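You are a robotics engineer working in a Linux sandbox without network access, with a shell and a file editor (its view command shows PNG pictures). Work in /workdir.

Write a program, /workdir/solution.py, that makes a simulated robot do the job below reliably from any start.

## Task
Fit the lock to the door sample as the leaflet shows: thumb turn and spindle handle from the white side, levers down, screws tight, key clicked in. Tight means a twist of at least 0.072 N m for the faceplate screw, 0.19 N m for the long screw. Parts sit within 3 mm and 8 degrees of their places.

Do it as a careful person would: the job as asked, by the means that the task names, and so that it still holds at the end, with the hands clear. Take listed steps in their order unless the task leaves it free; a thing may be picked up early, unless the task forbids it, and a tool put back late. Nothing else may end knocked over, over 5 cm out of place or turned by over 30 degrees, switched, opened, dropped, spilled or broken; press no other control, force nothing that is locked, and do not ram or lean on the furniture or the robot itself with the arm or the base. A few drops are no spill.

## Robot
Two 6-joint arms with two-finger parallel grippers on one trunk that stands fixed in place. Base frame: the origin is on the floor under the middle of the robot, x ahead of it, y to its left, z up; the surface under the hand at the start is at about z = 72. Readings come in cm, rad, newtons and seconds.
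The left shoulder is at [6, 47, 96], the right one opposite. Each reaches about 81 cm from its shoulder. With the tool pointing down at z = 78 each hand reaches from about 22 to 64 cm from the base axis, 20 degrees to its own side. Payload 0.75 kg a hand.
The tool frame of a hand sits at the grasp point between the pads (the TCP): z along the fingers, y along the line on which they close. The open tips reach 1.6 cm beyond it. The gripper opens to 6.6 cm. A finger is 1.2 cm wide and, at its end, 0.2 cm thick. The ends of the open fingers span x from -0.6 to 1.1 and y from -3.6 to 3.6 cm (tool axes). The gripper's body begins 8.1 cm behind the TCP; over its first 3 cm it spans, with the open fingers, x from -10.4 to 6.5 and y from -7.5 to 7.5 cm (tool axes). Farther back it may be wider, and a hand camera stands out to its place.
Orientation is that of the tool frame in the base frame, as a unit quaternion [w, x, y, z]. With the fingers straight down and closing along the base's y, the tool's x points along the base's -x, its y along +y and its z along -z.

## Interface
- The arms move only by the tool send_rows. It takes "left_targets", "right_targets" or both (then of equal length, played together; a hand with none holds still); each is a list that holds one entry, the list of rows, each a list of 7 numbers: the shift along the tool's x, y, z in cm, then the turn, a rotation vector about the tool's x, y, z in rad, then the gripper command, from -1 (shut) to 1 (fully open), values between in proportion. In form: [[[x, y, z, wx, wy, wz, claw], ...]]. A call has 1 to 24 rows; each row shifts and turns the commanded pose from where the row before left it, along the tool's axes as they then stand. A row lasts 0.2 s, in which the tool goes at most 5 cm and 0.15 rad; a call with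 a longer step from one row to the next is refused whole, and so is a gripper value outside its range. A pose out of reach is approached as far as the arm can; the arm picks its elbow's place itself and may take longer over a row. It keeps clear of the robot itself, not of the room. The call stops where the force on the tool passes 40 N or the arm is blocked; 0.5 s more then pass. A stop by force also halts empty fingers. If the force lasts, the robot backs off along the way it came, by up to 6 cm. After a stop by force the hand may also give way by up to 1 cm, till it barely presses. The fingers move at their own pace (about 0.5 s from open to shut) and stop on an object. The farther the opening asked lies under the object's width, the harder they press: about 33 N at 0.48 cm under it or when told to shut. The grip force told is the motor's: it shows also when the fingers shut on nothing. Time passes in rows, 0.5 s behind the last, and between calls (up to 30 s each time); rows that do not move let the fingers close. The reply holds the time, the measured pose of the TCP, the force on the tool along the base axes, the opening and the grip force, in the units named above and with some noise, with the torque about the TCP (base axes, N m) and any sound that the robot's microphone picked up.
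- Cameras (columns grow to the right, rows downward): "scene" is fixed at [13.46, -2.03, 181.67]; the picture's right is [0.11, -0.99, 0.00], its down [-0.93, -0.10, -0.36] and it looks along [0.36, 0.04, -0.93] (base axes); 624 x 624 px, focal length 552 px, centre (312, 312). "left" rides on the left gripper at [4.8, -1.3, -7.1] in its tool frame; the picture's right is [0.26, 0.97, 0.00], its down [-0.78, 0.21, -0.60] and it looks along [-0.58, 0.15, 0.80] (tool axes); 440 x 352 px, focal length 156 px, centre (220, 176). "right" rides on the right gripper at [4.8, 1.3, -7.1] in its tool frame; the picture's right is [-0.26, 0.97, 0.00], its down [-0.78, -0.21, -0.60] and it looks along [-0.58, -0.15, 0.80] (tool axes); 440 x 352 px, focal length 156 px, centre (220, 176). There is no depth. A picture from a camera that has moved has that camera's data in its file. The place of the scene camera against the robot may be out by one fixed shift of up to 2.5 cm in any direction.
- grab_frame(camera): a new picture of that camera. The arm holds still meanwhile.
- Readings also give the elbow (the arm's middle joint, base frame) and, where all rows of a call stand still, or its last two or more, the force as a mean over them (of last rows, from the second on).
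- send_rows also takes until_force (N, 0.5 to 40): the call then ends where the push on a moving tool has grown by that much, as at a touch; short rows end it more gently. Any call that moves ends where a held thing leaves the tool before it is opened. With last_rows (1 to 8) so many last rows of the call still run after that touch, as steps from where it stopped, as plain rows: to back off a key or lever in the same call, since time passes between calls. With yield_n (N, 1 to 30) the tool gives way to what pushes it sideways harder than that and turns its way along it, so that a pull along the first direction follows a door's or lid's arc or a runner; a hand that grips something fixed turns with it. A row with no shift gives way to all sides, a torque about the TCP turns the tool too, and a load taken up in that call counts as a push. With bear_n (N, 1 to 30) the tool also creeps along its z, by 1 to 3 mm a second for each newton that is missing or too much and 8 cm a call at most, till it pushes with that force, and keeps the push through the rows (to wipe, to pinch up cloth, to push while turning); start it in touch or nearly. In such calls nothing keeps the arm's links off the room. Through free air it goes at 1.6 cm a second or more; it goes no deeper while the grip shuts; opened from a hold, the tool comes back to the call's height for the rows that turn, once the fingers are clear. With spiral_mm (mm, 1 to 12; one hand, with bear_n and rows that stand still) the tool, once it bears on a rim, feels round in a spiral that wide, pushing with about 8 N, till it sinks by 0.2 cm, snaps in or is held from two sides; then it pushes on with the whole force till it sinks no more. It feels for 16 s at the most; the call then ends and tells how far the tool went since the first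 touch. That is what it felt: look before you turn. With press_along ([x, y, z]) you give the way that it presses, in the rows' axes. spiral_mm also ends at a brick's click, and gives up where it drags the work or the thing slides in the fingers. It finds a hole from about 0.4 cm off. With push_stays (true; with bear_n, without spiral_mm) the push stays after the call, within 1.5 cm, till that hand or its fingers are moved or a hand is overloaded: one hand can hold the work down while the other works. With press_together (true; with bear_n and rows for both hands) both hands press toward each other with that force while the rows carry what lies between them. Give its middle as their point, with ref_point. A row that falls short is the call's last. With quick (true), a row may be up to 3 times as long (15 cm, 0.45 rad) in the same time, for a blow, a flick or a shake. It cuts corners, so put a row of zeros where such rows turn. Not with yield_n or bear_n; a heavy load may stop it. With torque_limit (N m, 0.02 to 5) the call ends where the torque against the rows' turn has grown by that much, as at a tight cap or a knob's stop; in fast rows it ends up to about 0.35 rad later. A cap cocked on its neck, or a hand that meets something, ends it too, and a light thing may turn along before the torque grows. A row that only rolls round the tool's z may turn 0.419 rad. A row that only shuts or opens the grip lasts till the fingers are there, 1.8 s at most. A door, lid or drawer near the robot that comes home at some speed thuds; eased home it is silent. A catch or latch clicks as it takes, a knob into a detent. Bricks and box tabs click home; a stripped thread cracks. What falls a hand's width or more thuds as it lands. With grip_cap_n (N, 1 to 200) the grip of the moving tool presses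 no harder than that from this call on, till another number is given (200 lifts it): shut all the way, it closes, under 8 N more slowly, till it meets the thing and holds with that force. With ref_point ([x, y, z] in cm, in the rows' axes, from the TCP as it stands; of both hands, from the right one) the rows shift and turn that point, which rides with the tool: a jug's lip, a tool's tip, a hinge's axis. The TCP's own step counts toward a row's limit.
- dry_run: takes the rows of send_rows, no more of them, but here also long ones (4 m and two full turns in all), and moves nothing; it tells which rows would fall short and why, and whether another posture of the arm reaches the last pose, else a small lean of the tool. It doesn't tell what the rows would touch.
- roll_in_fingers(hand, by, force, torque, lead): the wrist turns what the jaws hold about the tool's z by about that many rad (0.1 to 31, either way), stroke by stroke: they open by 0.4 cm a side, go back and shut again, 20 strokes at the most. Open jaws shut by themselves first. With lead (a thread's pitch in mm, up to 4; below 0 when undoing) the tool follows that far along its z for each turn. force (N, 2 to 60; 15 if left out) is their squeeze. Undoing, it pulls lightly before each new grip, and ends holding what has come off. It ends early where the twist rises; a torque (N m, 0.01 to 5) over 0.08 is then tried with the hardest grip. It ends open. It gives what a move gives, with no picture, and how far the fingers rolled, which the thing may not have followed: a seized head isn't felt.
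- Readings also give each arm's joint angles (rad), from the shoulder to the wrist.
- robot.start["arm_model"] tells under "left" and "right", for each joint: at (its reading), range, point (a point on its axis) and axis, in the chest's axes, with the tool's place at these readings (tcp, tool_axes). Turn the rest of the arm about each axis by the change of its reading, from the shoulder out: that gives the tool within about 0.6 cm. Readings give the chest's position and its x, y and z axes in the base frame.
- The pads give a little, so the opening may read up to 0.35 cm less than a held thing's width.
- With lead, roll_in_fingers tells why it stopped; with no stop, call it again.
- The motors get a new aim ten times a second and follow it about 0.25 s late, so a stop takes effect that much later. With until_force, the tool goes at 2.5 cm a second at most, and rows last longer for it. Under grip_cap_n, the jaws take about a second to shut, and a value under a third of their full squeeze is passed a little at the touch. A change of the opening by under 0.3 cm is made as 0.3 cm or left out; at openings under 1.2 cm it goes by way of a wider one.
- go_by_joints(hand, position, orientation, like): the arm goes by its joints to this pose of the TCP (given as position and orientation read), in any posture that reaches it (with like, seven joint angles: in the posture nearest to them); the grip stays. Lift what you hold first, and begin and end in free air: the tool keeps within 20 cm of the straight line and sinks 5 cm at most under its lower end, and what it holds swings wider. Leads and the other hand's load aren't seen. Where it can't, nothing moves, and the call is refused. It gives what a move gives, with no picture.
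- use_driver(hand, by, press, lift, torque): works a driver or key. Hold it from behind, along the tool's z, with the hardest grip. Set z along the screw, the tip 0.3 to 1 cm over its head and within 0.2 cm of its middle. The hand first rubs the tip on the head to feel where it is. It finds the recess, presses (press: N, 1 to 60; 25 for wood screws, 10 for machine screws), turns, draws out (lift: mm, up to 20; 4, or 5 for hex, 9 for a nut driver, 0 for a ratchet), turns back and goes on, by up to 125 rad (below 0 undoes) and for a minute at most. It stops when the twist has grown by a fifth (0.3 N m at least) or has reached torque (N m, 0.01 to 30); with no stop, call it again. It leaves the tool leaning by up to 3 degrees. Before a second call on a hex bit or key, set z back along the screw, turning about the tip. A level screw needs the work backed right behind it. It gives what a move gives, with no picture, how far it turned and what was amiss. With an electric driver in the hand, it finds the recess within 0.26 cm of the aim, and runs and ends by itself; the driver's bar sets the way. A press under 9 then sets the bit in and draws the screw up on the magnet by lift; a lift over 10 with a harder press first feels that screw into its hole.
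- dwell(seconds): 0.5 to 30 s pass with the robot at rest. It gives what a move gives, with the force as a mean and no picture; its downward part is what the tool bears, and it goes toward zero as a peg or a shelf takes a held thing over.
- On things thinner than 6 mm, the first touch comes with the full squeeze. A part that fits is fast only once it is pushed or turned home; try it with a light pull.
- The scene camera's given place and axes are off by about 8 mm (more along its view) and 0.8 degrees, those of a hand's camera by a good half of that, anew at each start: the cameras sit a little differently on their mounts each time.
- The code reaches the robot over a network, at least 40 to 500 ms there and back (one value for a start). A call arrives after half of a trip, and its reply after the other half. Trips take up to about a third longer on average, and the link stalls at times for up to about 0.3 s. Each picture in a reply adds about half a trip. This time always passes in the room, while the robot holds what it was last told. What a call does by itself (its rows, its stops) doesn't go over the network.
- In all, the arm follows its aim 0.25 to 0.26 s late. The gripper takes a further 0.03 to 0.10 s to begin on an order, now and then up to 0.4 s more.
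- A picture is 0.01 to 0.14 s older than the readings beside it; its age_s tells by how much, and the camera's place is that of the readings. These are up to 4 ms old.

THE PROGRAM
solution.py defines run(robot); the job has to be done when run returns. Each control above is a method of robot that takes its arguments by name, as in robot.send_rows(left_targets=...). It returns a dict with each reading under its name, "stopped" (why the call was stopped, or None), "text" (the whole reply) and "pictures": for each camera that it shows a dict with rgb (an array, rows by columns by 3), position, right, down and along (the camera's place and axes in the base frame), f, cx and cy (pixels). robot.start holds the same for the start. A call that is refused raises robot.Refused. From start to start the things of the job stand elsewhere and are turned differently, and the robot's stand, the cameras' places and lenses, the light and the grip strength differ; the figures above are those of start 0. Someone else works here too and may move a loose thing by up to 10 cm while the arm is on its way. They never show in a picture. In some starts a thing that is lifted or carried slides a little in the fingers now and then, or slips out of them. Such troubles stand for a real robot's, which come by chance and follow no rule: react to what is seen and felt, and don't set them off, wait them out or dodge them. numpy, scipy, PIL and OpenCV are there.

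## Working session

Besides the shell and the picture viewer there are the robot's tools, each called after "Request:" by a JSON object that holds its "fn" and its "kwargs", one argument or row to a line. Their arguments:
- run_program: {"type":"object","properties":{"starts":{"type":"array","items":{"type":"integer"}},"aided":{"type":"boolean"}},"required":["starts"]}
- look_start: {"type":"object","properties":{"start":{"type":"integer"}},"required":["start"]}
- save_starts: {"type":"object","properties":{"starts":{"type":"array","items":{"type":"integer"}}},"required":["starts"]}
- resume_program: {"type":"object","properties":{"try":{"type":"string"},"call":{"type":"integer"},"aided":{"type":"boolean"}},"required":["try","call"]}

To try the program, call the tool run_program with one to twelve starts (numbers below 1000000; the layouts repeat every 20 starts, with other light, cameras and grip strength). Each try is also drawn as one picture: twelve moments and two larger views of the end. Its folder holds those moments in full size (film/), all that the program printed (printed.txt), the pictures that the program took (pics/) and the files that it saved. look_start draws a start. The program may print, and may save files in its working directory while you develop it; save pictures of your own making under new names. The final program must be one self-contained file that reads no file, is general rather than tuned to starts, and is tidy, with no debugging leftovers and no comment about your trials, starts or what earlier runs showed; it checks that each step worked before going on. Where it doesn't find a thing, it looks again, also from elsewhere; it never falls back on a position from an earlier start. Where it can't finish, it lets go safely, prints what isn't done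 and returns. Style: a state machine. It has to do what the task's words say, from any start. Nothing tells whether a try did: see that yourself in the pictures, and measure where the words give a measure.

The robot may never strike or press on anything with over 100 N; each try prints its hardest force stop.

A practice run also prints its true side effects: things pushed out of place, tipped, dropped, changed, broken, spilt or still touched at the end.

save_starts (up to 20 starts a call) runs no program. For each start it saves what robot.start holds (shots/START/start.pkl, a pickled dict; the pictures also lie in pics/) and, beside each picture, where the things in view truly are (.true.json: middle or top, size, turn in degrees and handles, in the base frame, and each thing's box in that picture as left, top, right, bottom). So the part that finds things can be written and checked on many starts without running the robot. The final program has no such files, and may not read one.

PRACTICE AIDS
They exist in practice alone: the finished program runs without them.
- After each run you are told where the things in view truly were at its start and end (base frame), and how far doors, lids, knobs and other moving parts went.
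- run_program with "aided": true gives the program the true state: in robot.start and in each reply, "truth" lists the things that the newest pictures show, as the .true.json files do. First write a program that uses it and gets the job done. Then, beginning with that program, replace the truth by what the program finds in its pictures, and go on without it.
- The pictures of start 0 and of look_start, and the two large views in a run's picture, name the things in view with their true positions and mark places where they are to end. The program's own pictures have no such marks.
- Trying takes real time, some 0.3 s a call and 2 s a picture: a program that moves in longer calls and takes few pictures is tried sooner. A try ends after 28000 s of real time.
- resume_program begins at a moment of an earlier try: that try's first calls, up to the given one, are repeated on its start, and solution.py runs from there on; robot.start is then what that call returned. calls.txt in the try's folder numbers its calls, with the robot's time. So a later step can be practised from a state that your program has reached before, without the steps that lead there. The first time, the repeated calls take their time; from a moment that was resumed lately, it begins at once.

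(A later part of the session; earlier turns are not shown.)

View /workdir/v/a.png

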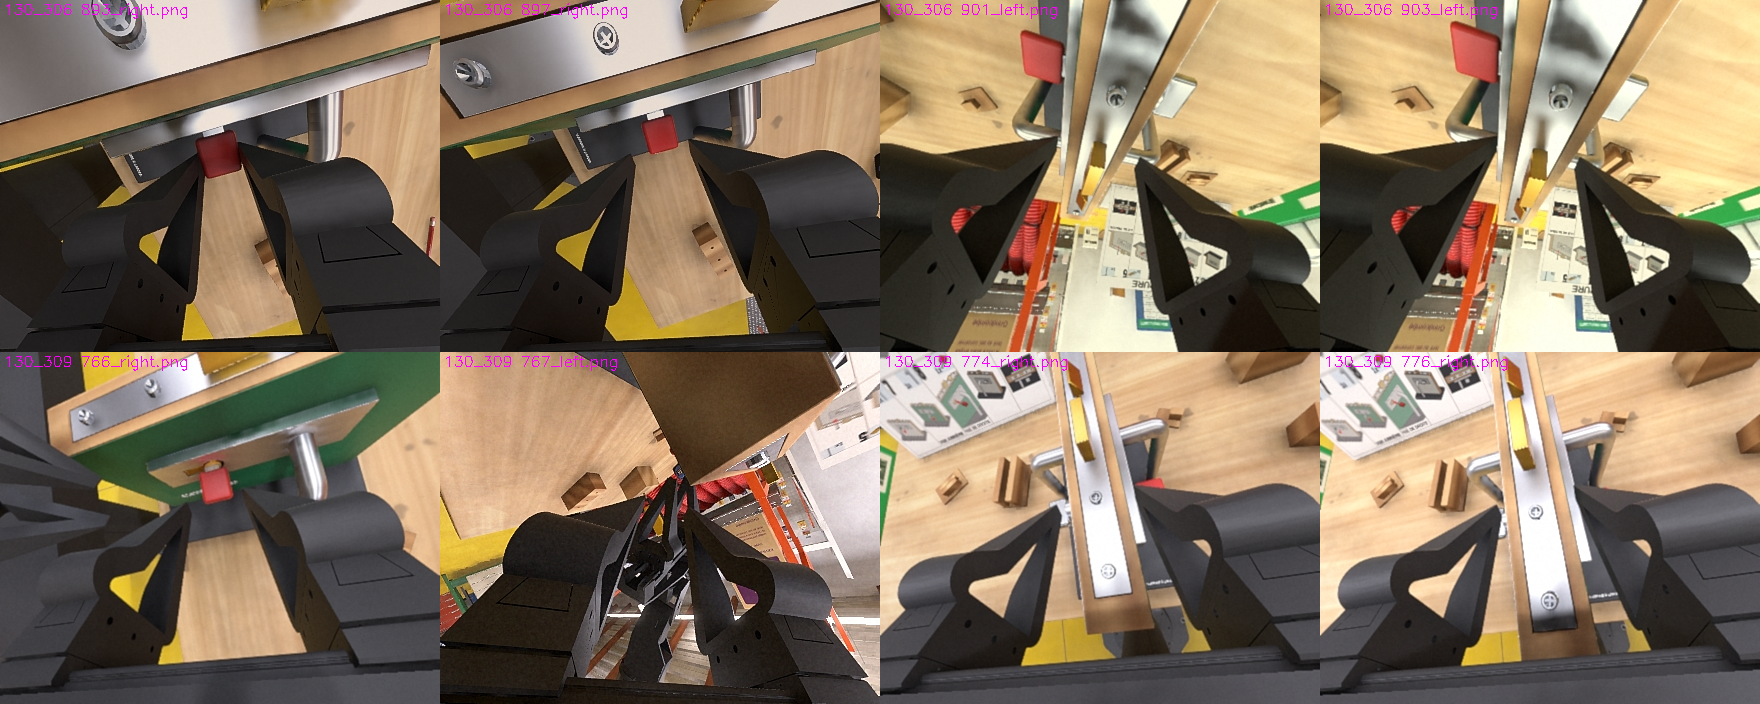

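View /workdir/v/b.png

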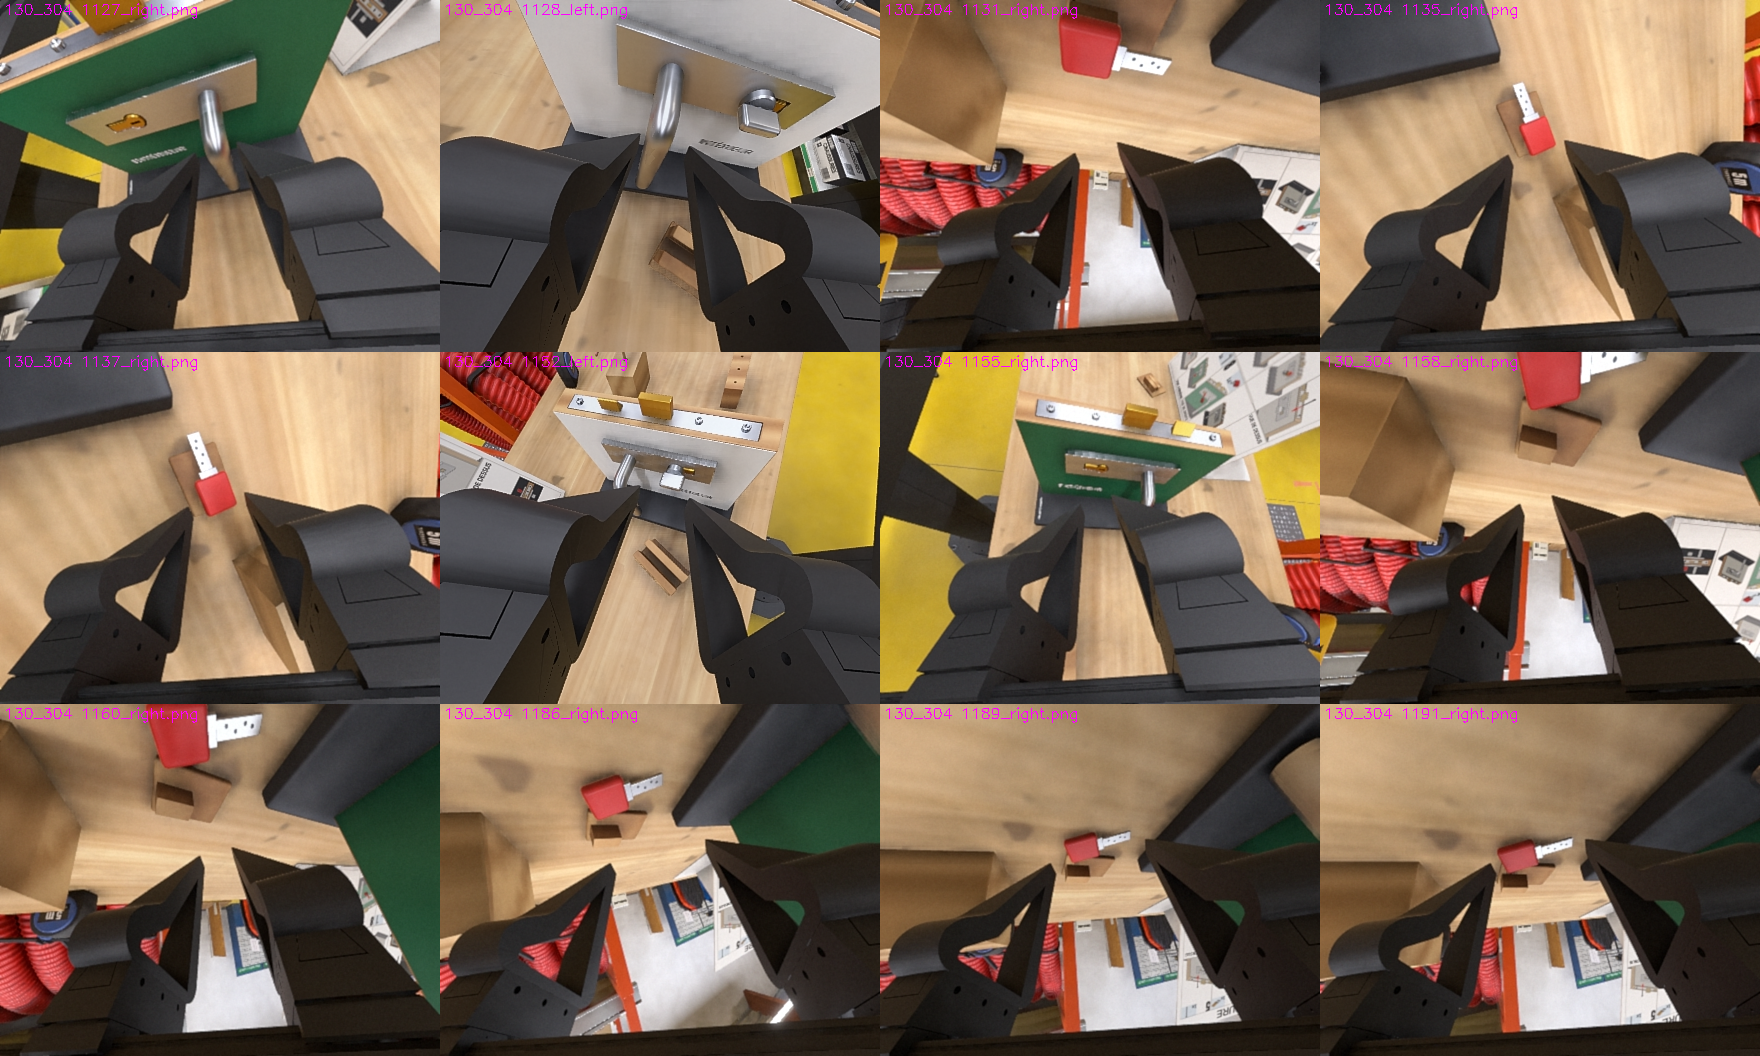

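```bash
cd /workdir && cat src/70_bench.py src/50_scene.py
```

```text
# ----------------------------------------------------------------------------
# The things on the bench, and how they are found.
# ----------------------------------------------------------------------------

HAND_DOWN = np.array([0.3, 0.3, 1.3, 0, 1.5, 0.3])
LOOKOUTS = np.array([(33, 20, 0.05, 0.4), (36, 39, 0.05, 0.1), (54, 36, 0.2, 0.1),      # x, y, lean, turn inward
                     (52, 21, 0.22, 0.1), (43, 27, 0.15, 0.1)])


def lying(where, shift, angle):
    """Doubt about a thing that stands on the bench, in its own axes."""
    return doubt([shift, shift, 0.03], [0.1, 0.1, angle], where[:3, :3].T)


def spun(where, count=18):
    return [where @ pose(rotation=turn(Z * 2 * np.pi * i / count)) for i in range(count)]


def tipped(height, axis, *angles):
    return [pose(height * Z, turn(axis * angle * DEG)) for angle in angles]


def upright(where):
    """The pose on the bench under a pose, with its heading."""
    return pose(flat(where[:3, 3]) + BENCH * Z, turn(Z * heading(where)))


class Bench:
    def __init__(self, robot):
        self.robot, self.scene, self.pictures = robot, Scene(), []
        scene = self.scene
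        self.left, self.right = Arm(robot, scene, "left"), Arm(robot, scene, "right")

        grasps = [pinches((x, 0, DOOR_TOP - 1.6), Y, 3.94, {0: 0}) for x in (-10, -6, -3, 0, 3)]
        self.door = Part(scene, "door sample", door_shape(), grasps, [])

        grasps = [pinches((-0.385, 0, 1.15), X, 3.53, askew(16, 8, 0.2), 0.9, step=5, final=True)]
        self.lock = Part(scene, "lock", lock_shape(), grasps, tipped(1.1, X, -86.4, 86.4), 4.0, (0, 0, -3))

        grasps = [leading((0, 4.8, 0), -Y, 3.1), pinches((0, 4.8, 0), X, 3.1, askew(36, 12, 0.15, 1)),
                  *(pinches((-0.84, y, 0), X, 3.2, askew(42, 14, 0.1, 0.5), 0.8, step=15) for y in (-1.9, 1.7))]
        self.cylinder = Part(scene, "cylinder", cylinder_shape(), grasps, tipped(1.0, Y, -14, 194), 1.0)

        head, middle = (0, -1.8, 0), (0, -0.15, 0)
        grasps = [leading(head, Y, 2.55), pinches(head, Z, 0.74, askew(24, 24, 0.05, 4), step=15),
                  pinches(head, X, 2.55, {-24: 8, 24: 8, **askew(12, 12, 0.15, 0.5)}),
                  pinches(head, X, 2.55, {-24: 10, 24: 10, **askew(12, 12, 0.15, 3)}, 1.35),
                  pinches(middle, Y, 5.4, {0: 2}, 0.6, step=5), pinches(middle, Y, 5.4, {-9: 3.5, 9: 3.5}, 0.2),
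                  pinches(middle, Y, 5.4, {0: 7}, 1.3),
                  *(pinches((0, y, 0), Z, 0.22, {0: 0.5}, 1.1, step=15) for y in (0.9, 1.6))]
        self.key = Part(scene, "key", key_shape(), grasps, tipped(0.38, Y, 0) + tipped(1.25, Y, 90))

        tilts = {0: 0.5, -10: 0, -16: 0.5, -22: 1}
        grasps = np.concatenate([pinches((0, 0, z), Z, 4.3, tilts, 0.9, True, 9) for z in (13.8, 15.5, 17.5)])
        poses = grasps["pose"]
        grasps["cost"] += 0.2 * poses[:, 2, 3] + 5 * np.abs(poses[:, :2, 1]).min(1)
        grasps["final"] = poses[:, 2, 0] > 0
        self.driver = Part(scene, "driver", driver_shape(), [grasps], spun(*tipped(2.1, Y, 90), 4), 3.0, (0, 0, 15))

        tilts = {0: 2, -15: 1, -30: 0, -38: 0.4, -46: 0.8}
        grasps = np.concatenate([pinches((0, 0, -0.1), Z, 0.8, costs, depth, True, 15, final=True)
                                 for costs, depth in ((tilts, 1.25), ({-20: 4, -30: 4}, 1.45))])
        grasps["cost"] += 1.5 * (grasps["pose"][:, 2, 0] > 0)
        self.screws = []
        for name, length, _ in SCREWS:
            shank = pinches((0, 0, 0.7 - length), Z, 0.35, {35: 2, 45: 2.5}, 1.2, True, 30)
            shank = shank[shank["pose"][:, 2, 0] > 0]       # with the camera on the head's side
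            stances = tipped(0.41, Y, 87) + tipped(length, Y, 0) + tipped(0, Y, 180)
            self.screws.append(Part(scene, name, screw_shape(length), [grasps, shank], stances))

        grasps = [leading((0, NECK - BEND, -BEND), -Y, 1.65, 1.6),
                  *(pinches((0, NECK, z), Z, 1.7, askew(30, 15, 0.04, cost + depth), depth, True, 15)
                    for z, cost in ((-2.6, 0), (-5.5, 0.3), (-8.5, 1)) for depth in (0.4, 0.95))]
        stances = tipped(TUBE, Y, -90, 90)
        self.spindle = Part(scene, "spindle handle", handle_shape(True), grasps, stances, 1.5, (0, 2.8, -3.5))
        self.socket = Part(scene, "socket handle", handle_shape(False), grasps, stances, 1.3, (0, 4, -4))

        self.stand = Thing(scene, "screw stand", stand_shape())
        for screw, (_, _, position) in zip(self.screws, SCREWS):
            screw.reset(self.stand, pose(position), doubt(0.02, [0.5, 0.5, 0]))
        self.leaflet = Thing(scene, "leaflet", leaflet_shape())
        self.block = Thing(scene, "tool block", tool_block_shape())
        holder = Thing(scene, "lock holder", block_shape((-5, -3, 0), (5, 3, 4)))
        cradle = Thing(scene, "cylinder rest", rest_shape([(-3.5, -3.7), (2.5, 4.3)], [(-2.5, -2.2), (-0.8, 2.2)]))
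        key_rest = Thing(scene, "key rest", rest_shape([(-2, -2.7), (2, 2.3)], [(-0.8, -2.6), (0.8, -0.5)]))
        self.rests = {self.lock: (holder, 8.3), self.cylinder: (cradle, 2.5),      # with the part's height on it
                      self.key: (key_rest, 2.4), self.driver: (self.block, 0.6)}
        self.fingers = Thing(scene, "fingers", Shape())
        for arm in scene.arms:
            self.check_camera(arm, robot.start["pictures"][arm.name])

    @property
    def free_arms(self):
        return [arm for arm in self.scene.arms if arm.load is None]

    def check_camera(self, arm, data):
        """The fingers show how the camera sits on the hand."""
        self.fingers.shape = finger_shape(arm.opening)
        self.fingers.reset(arm.tool, np.eye(4), doubt(0.005, 0.02))
        self.scene.sight({arm: Picture(data, arm.camera.pose)}, self.fingers)

    def see(self, arms, *things):
        """Takes a picture with each of the arms; returns those of the things that they show."""
        views = {arm: arm.look() for arm in arms}
        return [thing for thing in things if self.scene.sight(views, thing)]

    @staticmethod
    def watch(arm, points, direction, distance, coming=()):
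        arm.travel(arm.vantage(np.asarray(points), direction, distance, coming))

    @staticmethod
    def park(arm):
        arm.travel(arm.nearest(pose((34, -40 * arm.sense, 108), axes(-Z, -X)), HAND_DOWN))

    def survey(self):
        """The free arms take pictures of the whole bench, each time from slightly other places."""
        self.pictures = []
        for arm in self.free_arms:
            arm.grip(6.6)
            for x, y, lean, inward in LOOKOUTS + RANDOM.uniform(-1, 1, LOOKOUTS.shape) * (2, 2, 0.02, 0.1):
                rotation = turn(Z * inward * arm.sense) @ axes((lean, 0, -1), -X)
                with suppress(Trouble):
                    arm.travel(arm.nearest(pose((x, -y * arm.sense, 103), rotation), HAND_DOWN))
                    picture = arm.look()
                    if self.door.known and self.scene.sight({arm: picture}, self.door):
                        picture.camera = arm.camera.pose
                    self.pictures.append(picture)
            self.park(arm)

    def comb(self, point):
        """The nearer free arm takes close pictures of the bench all round a point."""
        arm, self.pictures = min(self.free_arms, key=lambda arm: arm.span(point)), []
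        patch = lattice((-5, -5), (5, 5), 5).reshape(-1, 3) + flat(point) + BENCH * Z
        arm.grip(6.6)
        for angle in np.arange(0, 360, 72) + RANDOM.uniform(0, 72):
            aside = turn(Z * angle * DEG) @ X
            with suppress(Trouble):
                self.watch(arm, patch + 3 * aside, -0.4 * aside - Z, 15)
                self.pictures.append(arm.look())

    def note(self, thing, where, shift, angle):
        """Takes a thing to stand at a pose, as measured against the door; and with it what it rests on or bears."""
        anchor = None if thing is self.door else self.door
        thing.reset(anchor, where if anchor is None else inverse(anchor.pose) @ where, lying(where, shift, angle))
        thing.hand_to(None)
        thing.known, thing.play = True, lying(where, 0.4, 1.5) if anchor is None else lying(where, 1, 5)
        if thing in self.rests and where[2, 2] > 0.99 and abs(where[2, 3] - BENCH - self.rests[thing][1]) < 0.2:
            rest, height = self.rests[thing]
            rest.reset(thing, pose(-height * Z), lying(np.eye(4), 0.1, 1))
            rest.known = True
        elif thing in (self.lock, self.cylinder, *self.screws):
            thing.loosen(doubt(0.1, 4))
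        if thing is self.driver:
            thing.loosen(doubt(0, [0.8, 0.8, 0], lever=-4 * Z))
        for screw in self.screws:
            screw.known |= screw.parent is thing

    def guises(self, thing):
        """The ways in which a thing may be met with: shape, stances, and by how many degrees it may be turned."""
        level, swing = pose(rotation=turn(Z * heading(thing.pose))), 30 if thing.known else 60
        if thing is self.stand:
            shape = stand_shape([screw for screw in self.screws if screw.parent is thing])
            return [(shape, [shifted(level, 4.5 * Z)], swing)]
        if thing is self.door:
            return [(door_shape(self.lock.parent is thing, self.right.load is not None), [level], 30)]
        if thing is self.leaflet:
            return [(thing.shape, [level], 30)]
        guises = [(thing.shape, thing.stances, 180)]
        if thing in self.rests:
            rest, height = self.rests[thing]
            shape = thing.shape.joined(rest.shape, pose(-height * Z)) if thing is self.driver else thing.shape
            guises.append((shape, [pose(height * Z)], 180))
        return guises

    def locate(self, thing, anew=True):
        """Finds a thing anywhere on the bench in new pictures; or first, on its rest, in the last ones.
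        A screw shows only from near by, and is looked for around where it was last."""
        guises, thing.known = self.guises(thing), False
        apart = doubt(1.5, 3) if self.scene.floor > BENCH and thing is self.door else doubt(0.25, 0.7)
        for again in (anew, True):
            if thing in self.screws:
                self.comb(thing.pose[:3, 3])
            elif again:
                self.survey()
            where = Search(self.pictures, self.scene.solids(thing.borne)).find(guises if again else guises[-1:], apart)
            if where is not None:
                return self.note(thing, where, 1.5 if thing is self.door else 0.5, 3)
        raise Trouble(f"the {thing.name} is nowhere to be seen")

    def inspect(self, thing, arms):
        """The nearer of the arms has a close look at a thing; tells whether it is there."""
        things = [thing.parent, thing] if thing.parent in (self.stand, self.door) else [thing]
        points = (self.stand if thing.parent is self.stand else thing).outline()
        arm = min(arms, key=lambda arm: arm.span(points.mean(0)))
        toward = unit(flat(points.mean(0) - arm.shoulder[:3, 3]))
        self.watch(arm, points, toward - (0.5 if points[:, 2].max() > BENCH + 12 else 1.3) * Z,
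                   7 + 0.5 * np.ptp(points, axis=0).max())
        if thing in self.screws and thing.parent is None:
            self.tell_ends(thing, {arm: arm.look()})
        return thing in self.see([arm], *things)

    def tell_ends(self, screw, views):
        """A loose screw is easily taken end for end; it is turned round if a close view clearly shows it so."""
        first, support = screw.local, self.scene.fit(views, screw)[0].support
        screw.local = first @ pose(-screw.shape.length * Z, turn(np.pi * X))
        if self.scene.fit(views, screw)[0].support < support + 0.15:
            screw.local = first

    def examine(self, thing, arms):
        """Makes sure where a thing is."""
        if not (thing.known and any(self.inspect(thing, arms) for _ in range(2))):
            if thing.parent is not self.door:
                self.locate(self.stand if thing.parent is self.stand else thing)
            if not self.inspect(thing, arms):
                thing.hand_to(None)
                raise Trouble(f"the {thing.name} is not where it was")

    def confirm(self, part, arms):
        """Makes sure that a part is on the door, from where the arms are or else by a close look of the first."""
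        if part not in self.see(arms, self.door, part):
            self.examine(part, arms[:1])

    def gauge_door(self, low=False):
        """The free arms look at the door from their side, which also shows them their own errors."""
        for arm in self.free_arms:
            points = place(self.door.pose, [(x, y, z) for x in (-12, 0, 12) for y in (-2, 2) for z in (12, DOOR_TOP)])
            direction = (0.1, 0.9 * arm.sense, -0.3) if low else (0.3, 0.6 * arm.sense, -0.7)
            self.watch(arm, points, direction, 20 if low else 24)
            seen = self.see([arm], self.door)
            self.park(arm)
            if not seen:
                return False
        return True

    def find_door(self):
        if not (self.door.known and self.gauge_door()):
            self.locate(self.door)
            if not self.gauge_door():
                raise Trouble("the door sample is not where it seemed")

    def find_things(self):
        """Tall things come first, as they hide others."""
        for frame in self.scene.frames:
            if isinstance(frame, Thing):
                frame.known = frame is self.door
        self.survey()
        for thing in (self.leaflet, self.driver, self.lock, self.cylinder, self.key,
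                      self.spindle, self.socket, self.stand):
            self.locate(thing, anew=False)
        self.scene.floor, self.pictures = BENCH, []
        self.gauge_door(low=True)


# ----------------------------------------------------------------------------
# The scene: a tree of frames whose errors one Kalman filter keeps track of.
# ----------------------------------------------------------------------------

def both(rotation):
    return np.kron(np.eye(2), rotation)


class Frame:
    """A pose relative to a parent frame; its error is a step in the parent's axes."""

    def __init__(self, scene, parent, local, covariance):
        self.scene, self.parent, self.local = scene, parent, local
        self.slot = scene.enrol(self, covariance)

    @property
    def pose(self):
        return self.local if self.parent is None else self.parent.pose @ self.local

    def inherited(self, parent):
        """The parent's axes, and how the errors of the scene move this frame by way of that parent."""
        if parent is None:
            return np.eye(3), np.zeros((6, len(self.scene.covariance)))
        above = parent.pose
        return above[:3, :3], carry(self.pose[:3, 3] - above[:3, 3]) @ parent.effect()

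    def own_effect(self):
        return np.eye(6)

    def effect(self, against=None):
        """How the errors of the scene move this frame, in base axes; or move it against another."""
        rotation, result = self.inherited(self.parent)
        result[:, self.slot] += both(rotation) @ self.own_effect()
        return result if against is None else result - self.inherited(against)[1]

    def correct(self, step):
        self.local = nudged(self.local, step)

    def loosen(self, covariance):
        """Adds doubt, given in the frame's own axes."""
        turned = both(self.local[:3, :3])
        self.scene.covariance[self.slot, self.slot] += turned @ covariance @ turned.T

    def reset(self, parent, local, covariance):
        """Forgets all that was known of the frame."""
        self.parent, self.local = parent, local
        self.scene.covariance[self.slot] = self.scene.covariance[:, self.slot] = 0
        self.loosen(covariance)

    def hand_to(self, parent):
        """From now on the frame moves with another parent."""
        rotation, inherited = self.inherited(parent)
        change = np.eye(len(self.scene.covariance))
        change[self.slot] = both(rotation.T) @ (self.effect() - inherited)
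        self.scene.covariance = change @ self.scene.covariance @ change.T
        self.local, self.parent = self.pose if parent is None else inverse(parent.pose) @ self.pose, parent


class Thing(Frame):
    """A frame with a shape. Its play is how it may shift unnoticed, as a covariance in its own axes."""

    def __init__(self, scene, name, shape):
        super().__init__(scene, None, np.eye(4), doubt(0, 0))
        self.name, self.shape, self.known, self.play = name, shape, False, None

    @property
    def borne(self):
        return [frame for frame in self.scene.frames if frame.parent is self]

    def outline(self, count=24):
        points = self.shape.balls(self.pose)[:, :3]
        return points[::max(1, len(points) // count)]

    def solids(self):
        return self.shape.solids_at(self.pose) if self.known else []


class Scene:
    def __init__(self):
        self.frames, self.arms, self.covariance = [], [], np.zeros((0, 0))
        self.clicks = 0             # how many clicks and snaps have been heard
        self.snapped = False        # whether a snap has been heard, and no pop since
        self.floor = BENCH + 23     # the arms stay above it; it is lowered once all things are found

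    def enrol(self, frame, covariance):
        slot = slice(len(self.covariance), len(self.covariance) + 6)
        self.covariance = np.pad(self.covariance, (0, 6))
        self.covariance[slot, slot] = covariance
        self.frames.append(frame)
        return slot

    def solids(self, without=()):
        return [solid for frame in self.frames if isinstance(frame, Thing) and frame not in without
                for solid in frame.solids()]

    def update(self, effect, prior, step, posterior):
        """Takes in that the errors' effect, which had the prior, is now this step with the posterior."""
        gain = self.covariance @ effect.T @ np.linalg.inv(prior)
        self.covariance -= gain @ (prior - posterior) @ gain.T
        self.covariance = (self.covariance + self.covariance.T) / 2
        for frame in self.frames:
            frame.correct(gain[frame.slot] @ step)

    def tie(self, frame, against, where, covariance):
        """Takes in that a frame lies at a pose, as seen from another, within a covariance in base axes."""
        effect = frame.effect(against)
        spread = effect @ self.covariance @ effect.T
        self.update(effect, spread + covariance, difference(where, frame.pose), np.zeros((6, 6)))

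    def fit(self, views, thing, extra=np.zeros((6, 6))):
        """Fits a thing to the arms' pictures near to where it is believed to be; returns also the prior."""
        effect = np.vstack([thing.effect(arm.camera) for arm in views])
        spread = (effect @ self.covariance @ effect.T + np.kron(np.eye(len(views)), doubt(0.015, 0.08))
                  + np.tile(extra, (len(views), len(views))))
        for arm, picture in views.items():
            picture.camera = arm.camera.pose
        solids = [self.solids(without=[thing]) + arm.other.solids() for arm in views]
        return Fitting(list(views.values()), solids, thing.shape, thing.pose, spread).best(), effect, spread

    def sight(self, views, thing):
        """Learns from a picture of one arm or both where a thing is, also if it has shifted;
        tells whether they showed it."""
        fit, effect, spread = self.fit(views, thing)
        if thing.play is not None and fit.support < 0.78:
            turned = both(thing.pose[:3, :3])
            shift, _, wider = self.fit(views, thing, turned @ thing.play @ turned.T)
            step = shift.steps(thing.pose)
            rarity = min(0.07 + 0.02 * step @ np.linalg.solve(wider, step),
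                         0.2 if fit.support > thing.shape.LEAST else 0.1)
            if shift.support > max(fit.support + rarity, thing.shape.LEAST):
                thing.loosen(thing.play)
                fit, spread = shift, wider
        step = fit.steps(thing.pose)
        unmoved = thing.parent is None and step @ np.linalg.solve(spread, step) < 6
        seen = fit.support >= thing.shape.LEAST - 0.08 * unmoved and fit.extent >= 5
        if seen:
            self.update(effect, spread, step, fit.covariance)
        return seen
```

```bash
cd /workdir && cat src/60_grasps.py; cat mk.py e1.py
```

```text
# ----------------------------------------------------------------------------
# Grasps: which to take, and how to change one by way of the other hand.
# ----------------------------------------------------------------------------

STANDOFF = 3.5
GRASP = np.dtype([("pose", float, (4, 4)), ("width", float), ("opening", float), ("cost", float), ("final", bool)])


def pinches(point, normal, width, costs, depth=1.0, is_round=False, step=10, final=False):
    """Grasps all round a point, which lies so deep between the fingers. They close along the normal, or
    across it if it is a round bar's axis; `costs` tells for each angle by which they may come askew.
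    A final grasp is one with which the part can be put in."""
    skews, angles, sides = (v.ravel() for v in np.meshgrid(list(costs), np.arange(0, 360, step), (1, -1)))
    frame = axes(normal, X if abs(normal[0]) < 0.9 else Y)
    z = (frame @ spin(2, angles * DEG) @ spin(1, -skews * DEG))[..., 0]
    y = sides[:, None] * unit(np.cross(normal, z) if is_round else normal - z * (z @ normal)[:, None])
    grasps = np.zeros(len(z), GRASP)
    grasps["pose"] = np.eye(4)
    grasps["pose"][:, :3, :3] = np.stack([np.cross(y, z), y, z], 2)
    grasps["pose"][:, :3, 3] = point - grasps["pose"][:, :3, :3] @ [FINGERTIP[0], 0, depth]
    grasps["width"], grasps["opening"], grasps["final"] = width, min(1.1 * width + 1.1, 6.6), final
    grasps["cost"] = [costs[skew] for skew in skews]
    return grasps


def askew(most, step, price, base=0.0):
    return {angle: base + price * abs(angle) for angle in range(-most, most + 1, step)}


def leading(point, way, width, depth=1.0):
    """Final grasps that lead a part along a level way: square to it, from above and behind, the camera on top."""
    grasps = pinches(point, X, width, askew(8, 4, 0.15), depth, step=5, final=True)
    up, along = grasps["pose"][:, 2, 0], grasps["pose"][:, :3, 2]
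    pitch = np.arctan2(-along[:, 2], along @ way) / DEG
    grasps["cost"] += 0.05 * np.abs(pitch - 35)
    return grasps[(up > 0) & (pitch > 18) & (pitch < 62)]


class Part(Thing):
    """A thing that the hands can take with these grasps. It is so heavy about its centre, and may lie
    on the bench in these stances."""

    def __init__(self, scene, name, shape, grasps, stances, weight=0.0, centre=(0, 0, 0)):
        super().__init__(scene, name, shape)
        self.stances, self.weight, self.centre = stances, weight, centre
        self.taken, self.mishaps = None, 0      # the last grasp, and the troubles since it was picked up
        grasps = np.concatenate(grasps)
        path = np.stack([grasps["pose"] @ pose(-back * Z) for back in (0, 1, 2, STANDOFF)])
        room = gaps(hands(path, grasps["opening"]), HAND_RADII, shape.solids).min(0)
        grasps["cost"] += 2 * np.maximum(0.5 - room, 0)
        self.grasps = grasps[room > 0.1]

    @property
    def bearer(self):
        return next((arm for arm in self.scene.arms if arm.load is self), None)

    @property
    def held(self):
        """The grasp as it is now, in an array of one."""
        grasps = np.array([self.taken])
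        grasps["pose"] = inverse(self.local)
        grasps["final"] = self.grasps["final"][self.like(grasps[0], 22)].any()
        return grasps

    @contextmanager
    def trying(self, grasp):
        """A grasp with which something fails stays dearer, so that the next attempt differs."""
        alike = self.like(grasp, 15)
        self.grasps["cost"][alike] += 1
        yield
        self.grasps["cost"][alike] -= 1

    def like(self, grasp, angle):
        """Which of the part's grasps lie near to this one."""
        change = inverse(grasp["pose"]) @ self.grasps["pose"]
        return ((np.linalg.norm(change[:, :3, 3], axis=1) < 1.2)
                & (np.trace(change, axis1=1, axis2=2) > 2 + 2 * np.cos(angle * DEG)))


def rate(arm, part, grasps, places, least=0.0, without=()):
    """For each grasp: how well the arm can follow the part through these places and draw back from
    the last, and the postures for that."""
    poses = grasps["pose"]
    joints = arm.solve(np.stack([*(where @ poses for where in places), places[-1] @ poses @ pose(-STANDOFF * Z)], 1))
    valid = (leeway(joints).min(-1) > 0.02) & (np.nan_to_num(np.abs(np.diff(joints, axis=-2))).max((-1, -2)) < 1.2)
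    gap = np.full(valid.shape, -1.0)
    if valid.any():
        openings = grasps["opening"][np.nonzero(valid)[1], None]
        gap[valid] = arm.clearance(joints[valid], [part, *without], openings, laden=False, alone=True).min(-1)
    merit = np.where(gap > least, ease(joints).min(-1) + 2 * np.minimum(gap, 0.5) + 0.5 * np.minimum(gap, 2), -np.inf)
    return merit.max(0) - grasps["cost"], joints[merit.argmax(0), np.arange(len(grasps))]


def best_of(merits, count):
    order = np.argsort(-merits)[:count]
    return order[np.isfinite(merits[order])]


def concord(these, those):
    """For each pair of grasps, how well two hands can be at a part by them at once, both shut and open."""
    angle = np.arccos(np.clip(these["pose"][:, :3, 2] @ those["pose"][:, :3, 2].T, -1, 1)) / DEG
    room = np.where(angle > 85, 2.5, 0)
    for jaws in ("width", "opening"):
        others = hands(those["pose"], those[jaws])
        for row, hand in zip(room, hands(these["pose"], these[jaws])):
            apart = row > 0.5
            distances = (cdist(others[apart].reshape(-1, 3), hand) - HAND_RADII).min(1)
            row[apart] = np.minimum((distances.reshape(-1, len(HAND_RADII)) - HAND_RADII).min(1), row[apart])
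    return np.where(room > 0.5, room + 2 * np.minimum(room, 1) - 0.02 * np.abs(angle - 120), -np.inf)


def meeting(part, giver, held, grasp):
    """Postures in which one hand shows the part and the other stands before it, if it can be with
    both cameras looking down and a heavy part upright; and their merit."""
    count, taker = 5000, giver.other
    places = np.tile(np.eye(4), (count, 1, 1))
    places[:, :3, :3] = Rotation.from_quat(RANDOM.normal(size=(count, 4))).as_matrix()
    middles = RANDOM.uniform((37, -12, 94), (48, 12, 110), (count, 3))
    places[:, :3, 3] = middles - places[:, :3, :3] @ (held["pose"][:3, 3] + grasp["pose"][:3, 3]) / 2
    merit, choices = -0.04 * (middles[:, 2] - 94) + 8 * (part.weight > 2) * (places[:, 2, 2] - 1), []
    for arm, tools in ((giver, places[:, None] @ held["pose"]),
                       (taker, places[:, None] @ grasp["pose"] @ [np.eye(4), pose(-STANDOFF * Z)])):
        joints = arm.solve(tools)
        merits = np.where(leeway(joints).min(-1) > 0.08, ease(joints).min(-1), -np.inf)
        choices.append(joints[merits.argmax(0), np.arange(count)])
        merit += merits.max(0) + 3 * np.minimum(-(tools[:, 0] @ arm.camera.local)[:, 2, 2], 0.75)
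    for i in best_of(merit, 40):
        showing, taking = choices[0][i, 0], choices[1][i]
        (first, radii), (second, _) = (giver.balls(showing, held["opening"], False),
                                       taker.balls(taking[0], grasp["opening"], False))
        balls = part.shape.balls(places[i])
        if min(giver.clearance(showing, [part], laden=False, alone=True),
               taker.clearance(taking, [part], laden=False, alone=True).min(),
               gaps(balls[:, :3], balls[:, 3], part.scene.solids([part]))) > 2.5 \
                and (cdist(first, second) - radii - radii[:, None]).min() > 0.6:
            return merit[i], showing, taking[1]
    return -np.inf, None, None


def relay(part, bearer, starts, start_merits, arm, end_merits):
    """The best row of grasps, hand after hand, from one of the starts to a good one of the arm."""
    first, last = best_of(start_merits, 80), best_of(end_merits, 20)
    if not len(first) or not len(last):
        return None
    starts, ends = starts[first], part.grasps[last]
    if bearer is not arm:
        merit = start_merits[first, None] + concord(starts, ends) + end_merits[last]
        rows = [(merit.flat[k], [starts[k // len(ends)], ends[k % len(ends)]]) for k in best_of(merit.ravel(), 10)]
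    else:
        before = start_merits[first, None] + concord(starts, part.grasps)
        after = end_merits[last, None] + concord(ends, part.grasps)
        merit = before.max(0) + after.max(0) - part.grasps["cost"]
        rows = [(merit[k], [starts[before[:, k].argmax()], part.grasps[k], ends[after[:, k].argmax()]])
                for k in best_of(merit, 40)[::2]]
    arms = [bearer, bearer.other]
    merits = np.array([merit + sum(meeting(part, *step)[0] for step in zip(arms, row, row[1:])) for merit, row in rows])
    return next((rows[k][1] for k in best_of(merits, 1)), None)


class Course:
    """The straight way by which a part goes home. Seats and way are in the frame of the parent;
    the part's tip comes to the hole when it is `entry` short of its seat."""

    def __init__(self, part, parent, seats, way, tip, entry, hover=2.5, snaps=False):
        self.part, self.parent, self.seats, self.seat, self.snaps = part, parent, seats, seats[0], snaps
        self.along, self.tip, self.entry, self.hover = way, np.array(tip, float), entry, entry + hover
        self.trim = np.zeros(6)

    @property
    def way(self):
        return self.parent.pose[:3, :3] @ self.along

    @property
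    def frame(self):
        return axes(self.way, X)

    def place(self, short, seat=None):
        return self.parent.pose @ pose(-short * self.along) @ (self.seat if seat is None else seat)

    def tool(self, short, aside=(0, 0)):
        return shifted(self.place(short) @ inverse(self.part.local), self.frame[:, :2] @ aside)

    def miss(self):
        """Where the tip is against its seat: across the way in two directions, and along it."""
        return (place(self.part.pose, self.tip) - place(self.place(0), self.tip)) @ self.frame

    @property
    def short(self):
        return -self.miss()[2]

    @property
    def astray(self):
        return np.linalg.norm(self.miss()[:2])

    @property
    def engaged(self):
        """Whether the tip is in the hole."""
        return self.part.known and self.astray < 0.7 and -1.5 < self.short < self.entry - 0.3

    def is_home(self, near):
        """Whether the part has snapped in, if it is one that does, or else lies so near to its seat."""
        return self.part.scene.snapped and self.short < 0.8 if self.snaps else self.short < near

    def rate(self, arm, grasps, least=0.0):
        """For each grasp the merit of the best seat, that seat's number, and the posture before it."""
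        final, counts = grasps["final"], (len(self.seats), len(grasps))
        merits, joints = np.full(counts, -np.inf), np.zeros((*counts, 5, 6))
        for i, seat in enumerate(self.seats):
            places = [self.place(short, seat) for short in (self.hover, self.entry, self.entry / 2, 0)]
            merits[i, final], joints[i, final] = rate(arm, self.part, grasps[final], places, least)
        best = merits.argmax(0)
        return merits.max(0), best, joints[best, np.arange(len(grasps)), 0]
import sys,glob,base64,pickle,re
# mk.py [exp.py] [runs/NNN/ck_name.pkl ...]  -> solution.py ; no args -> final build
src=''.join(open(f).read() for f in sorted(glob.glob('/workdir/src/*.py')))
if len(sys.argv)>1:
    res={}
    for p in sys.argv[2:]:
        if '/' not in p: r,s,n=p.split(':'); p='runs/%03d_start%s/ck_%s.pkl'%(int(r),s,n)
        run,name=re.match(r'(.*)/ck_(.*)\.pkl',p).groups()
        l=[l for l in open(run+'/full.txt') if l.startswith('== '+name+' ')][-1]; print(run,l.strip())
        res[float(re.search(r't=([\d.]+)',l).group(1))]=base64.b64encode(open(p,'rb').read()).decode()
    src+=open('/workdir/hooks.py').read()+'\n\n'+open('/workdir/e0.py').read()+open(sys.argv[1]).read()+'\nRESUME='+repr(res)+'\n'
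compile(src,'solution.py','exec'); open('/workdir/solution.py','w').write(src)
def develop(job): pass
```

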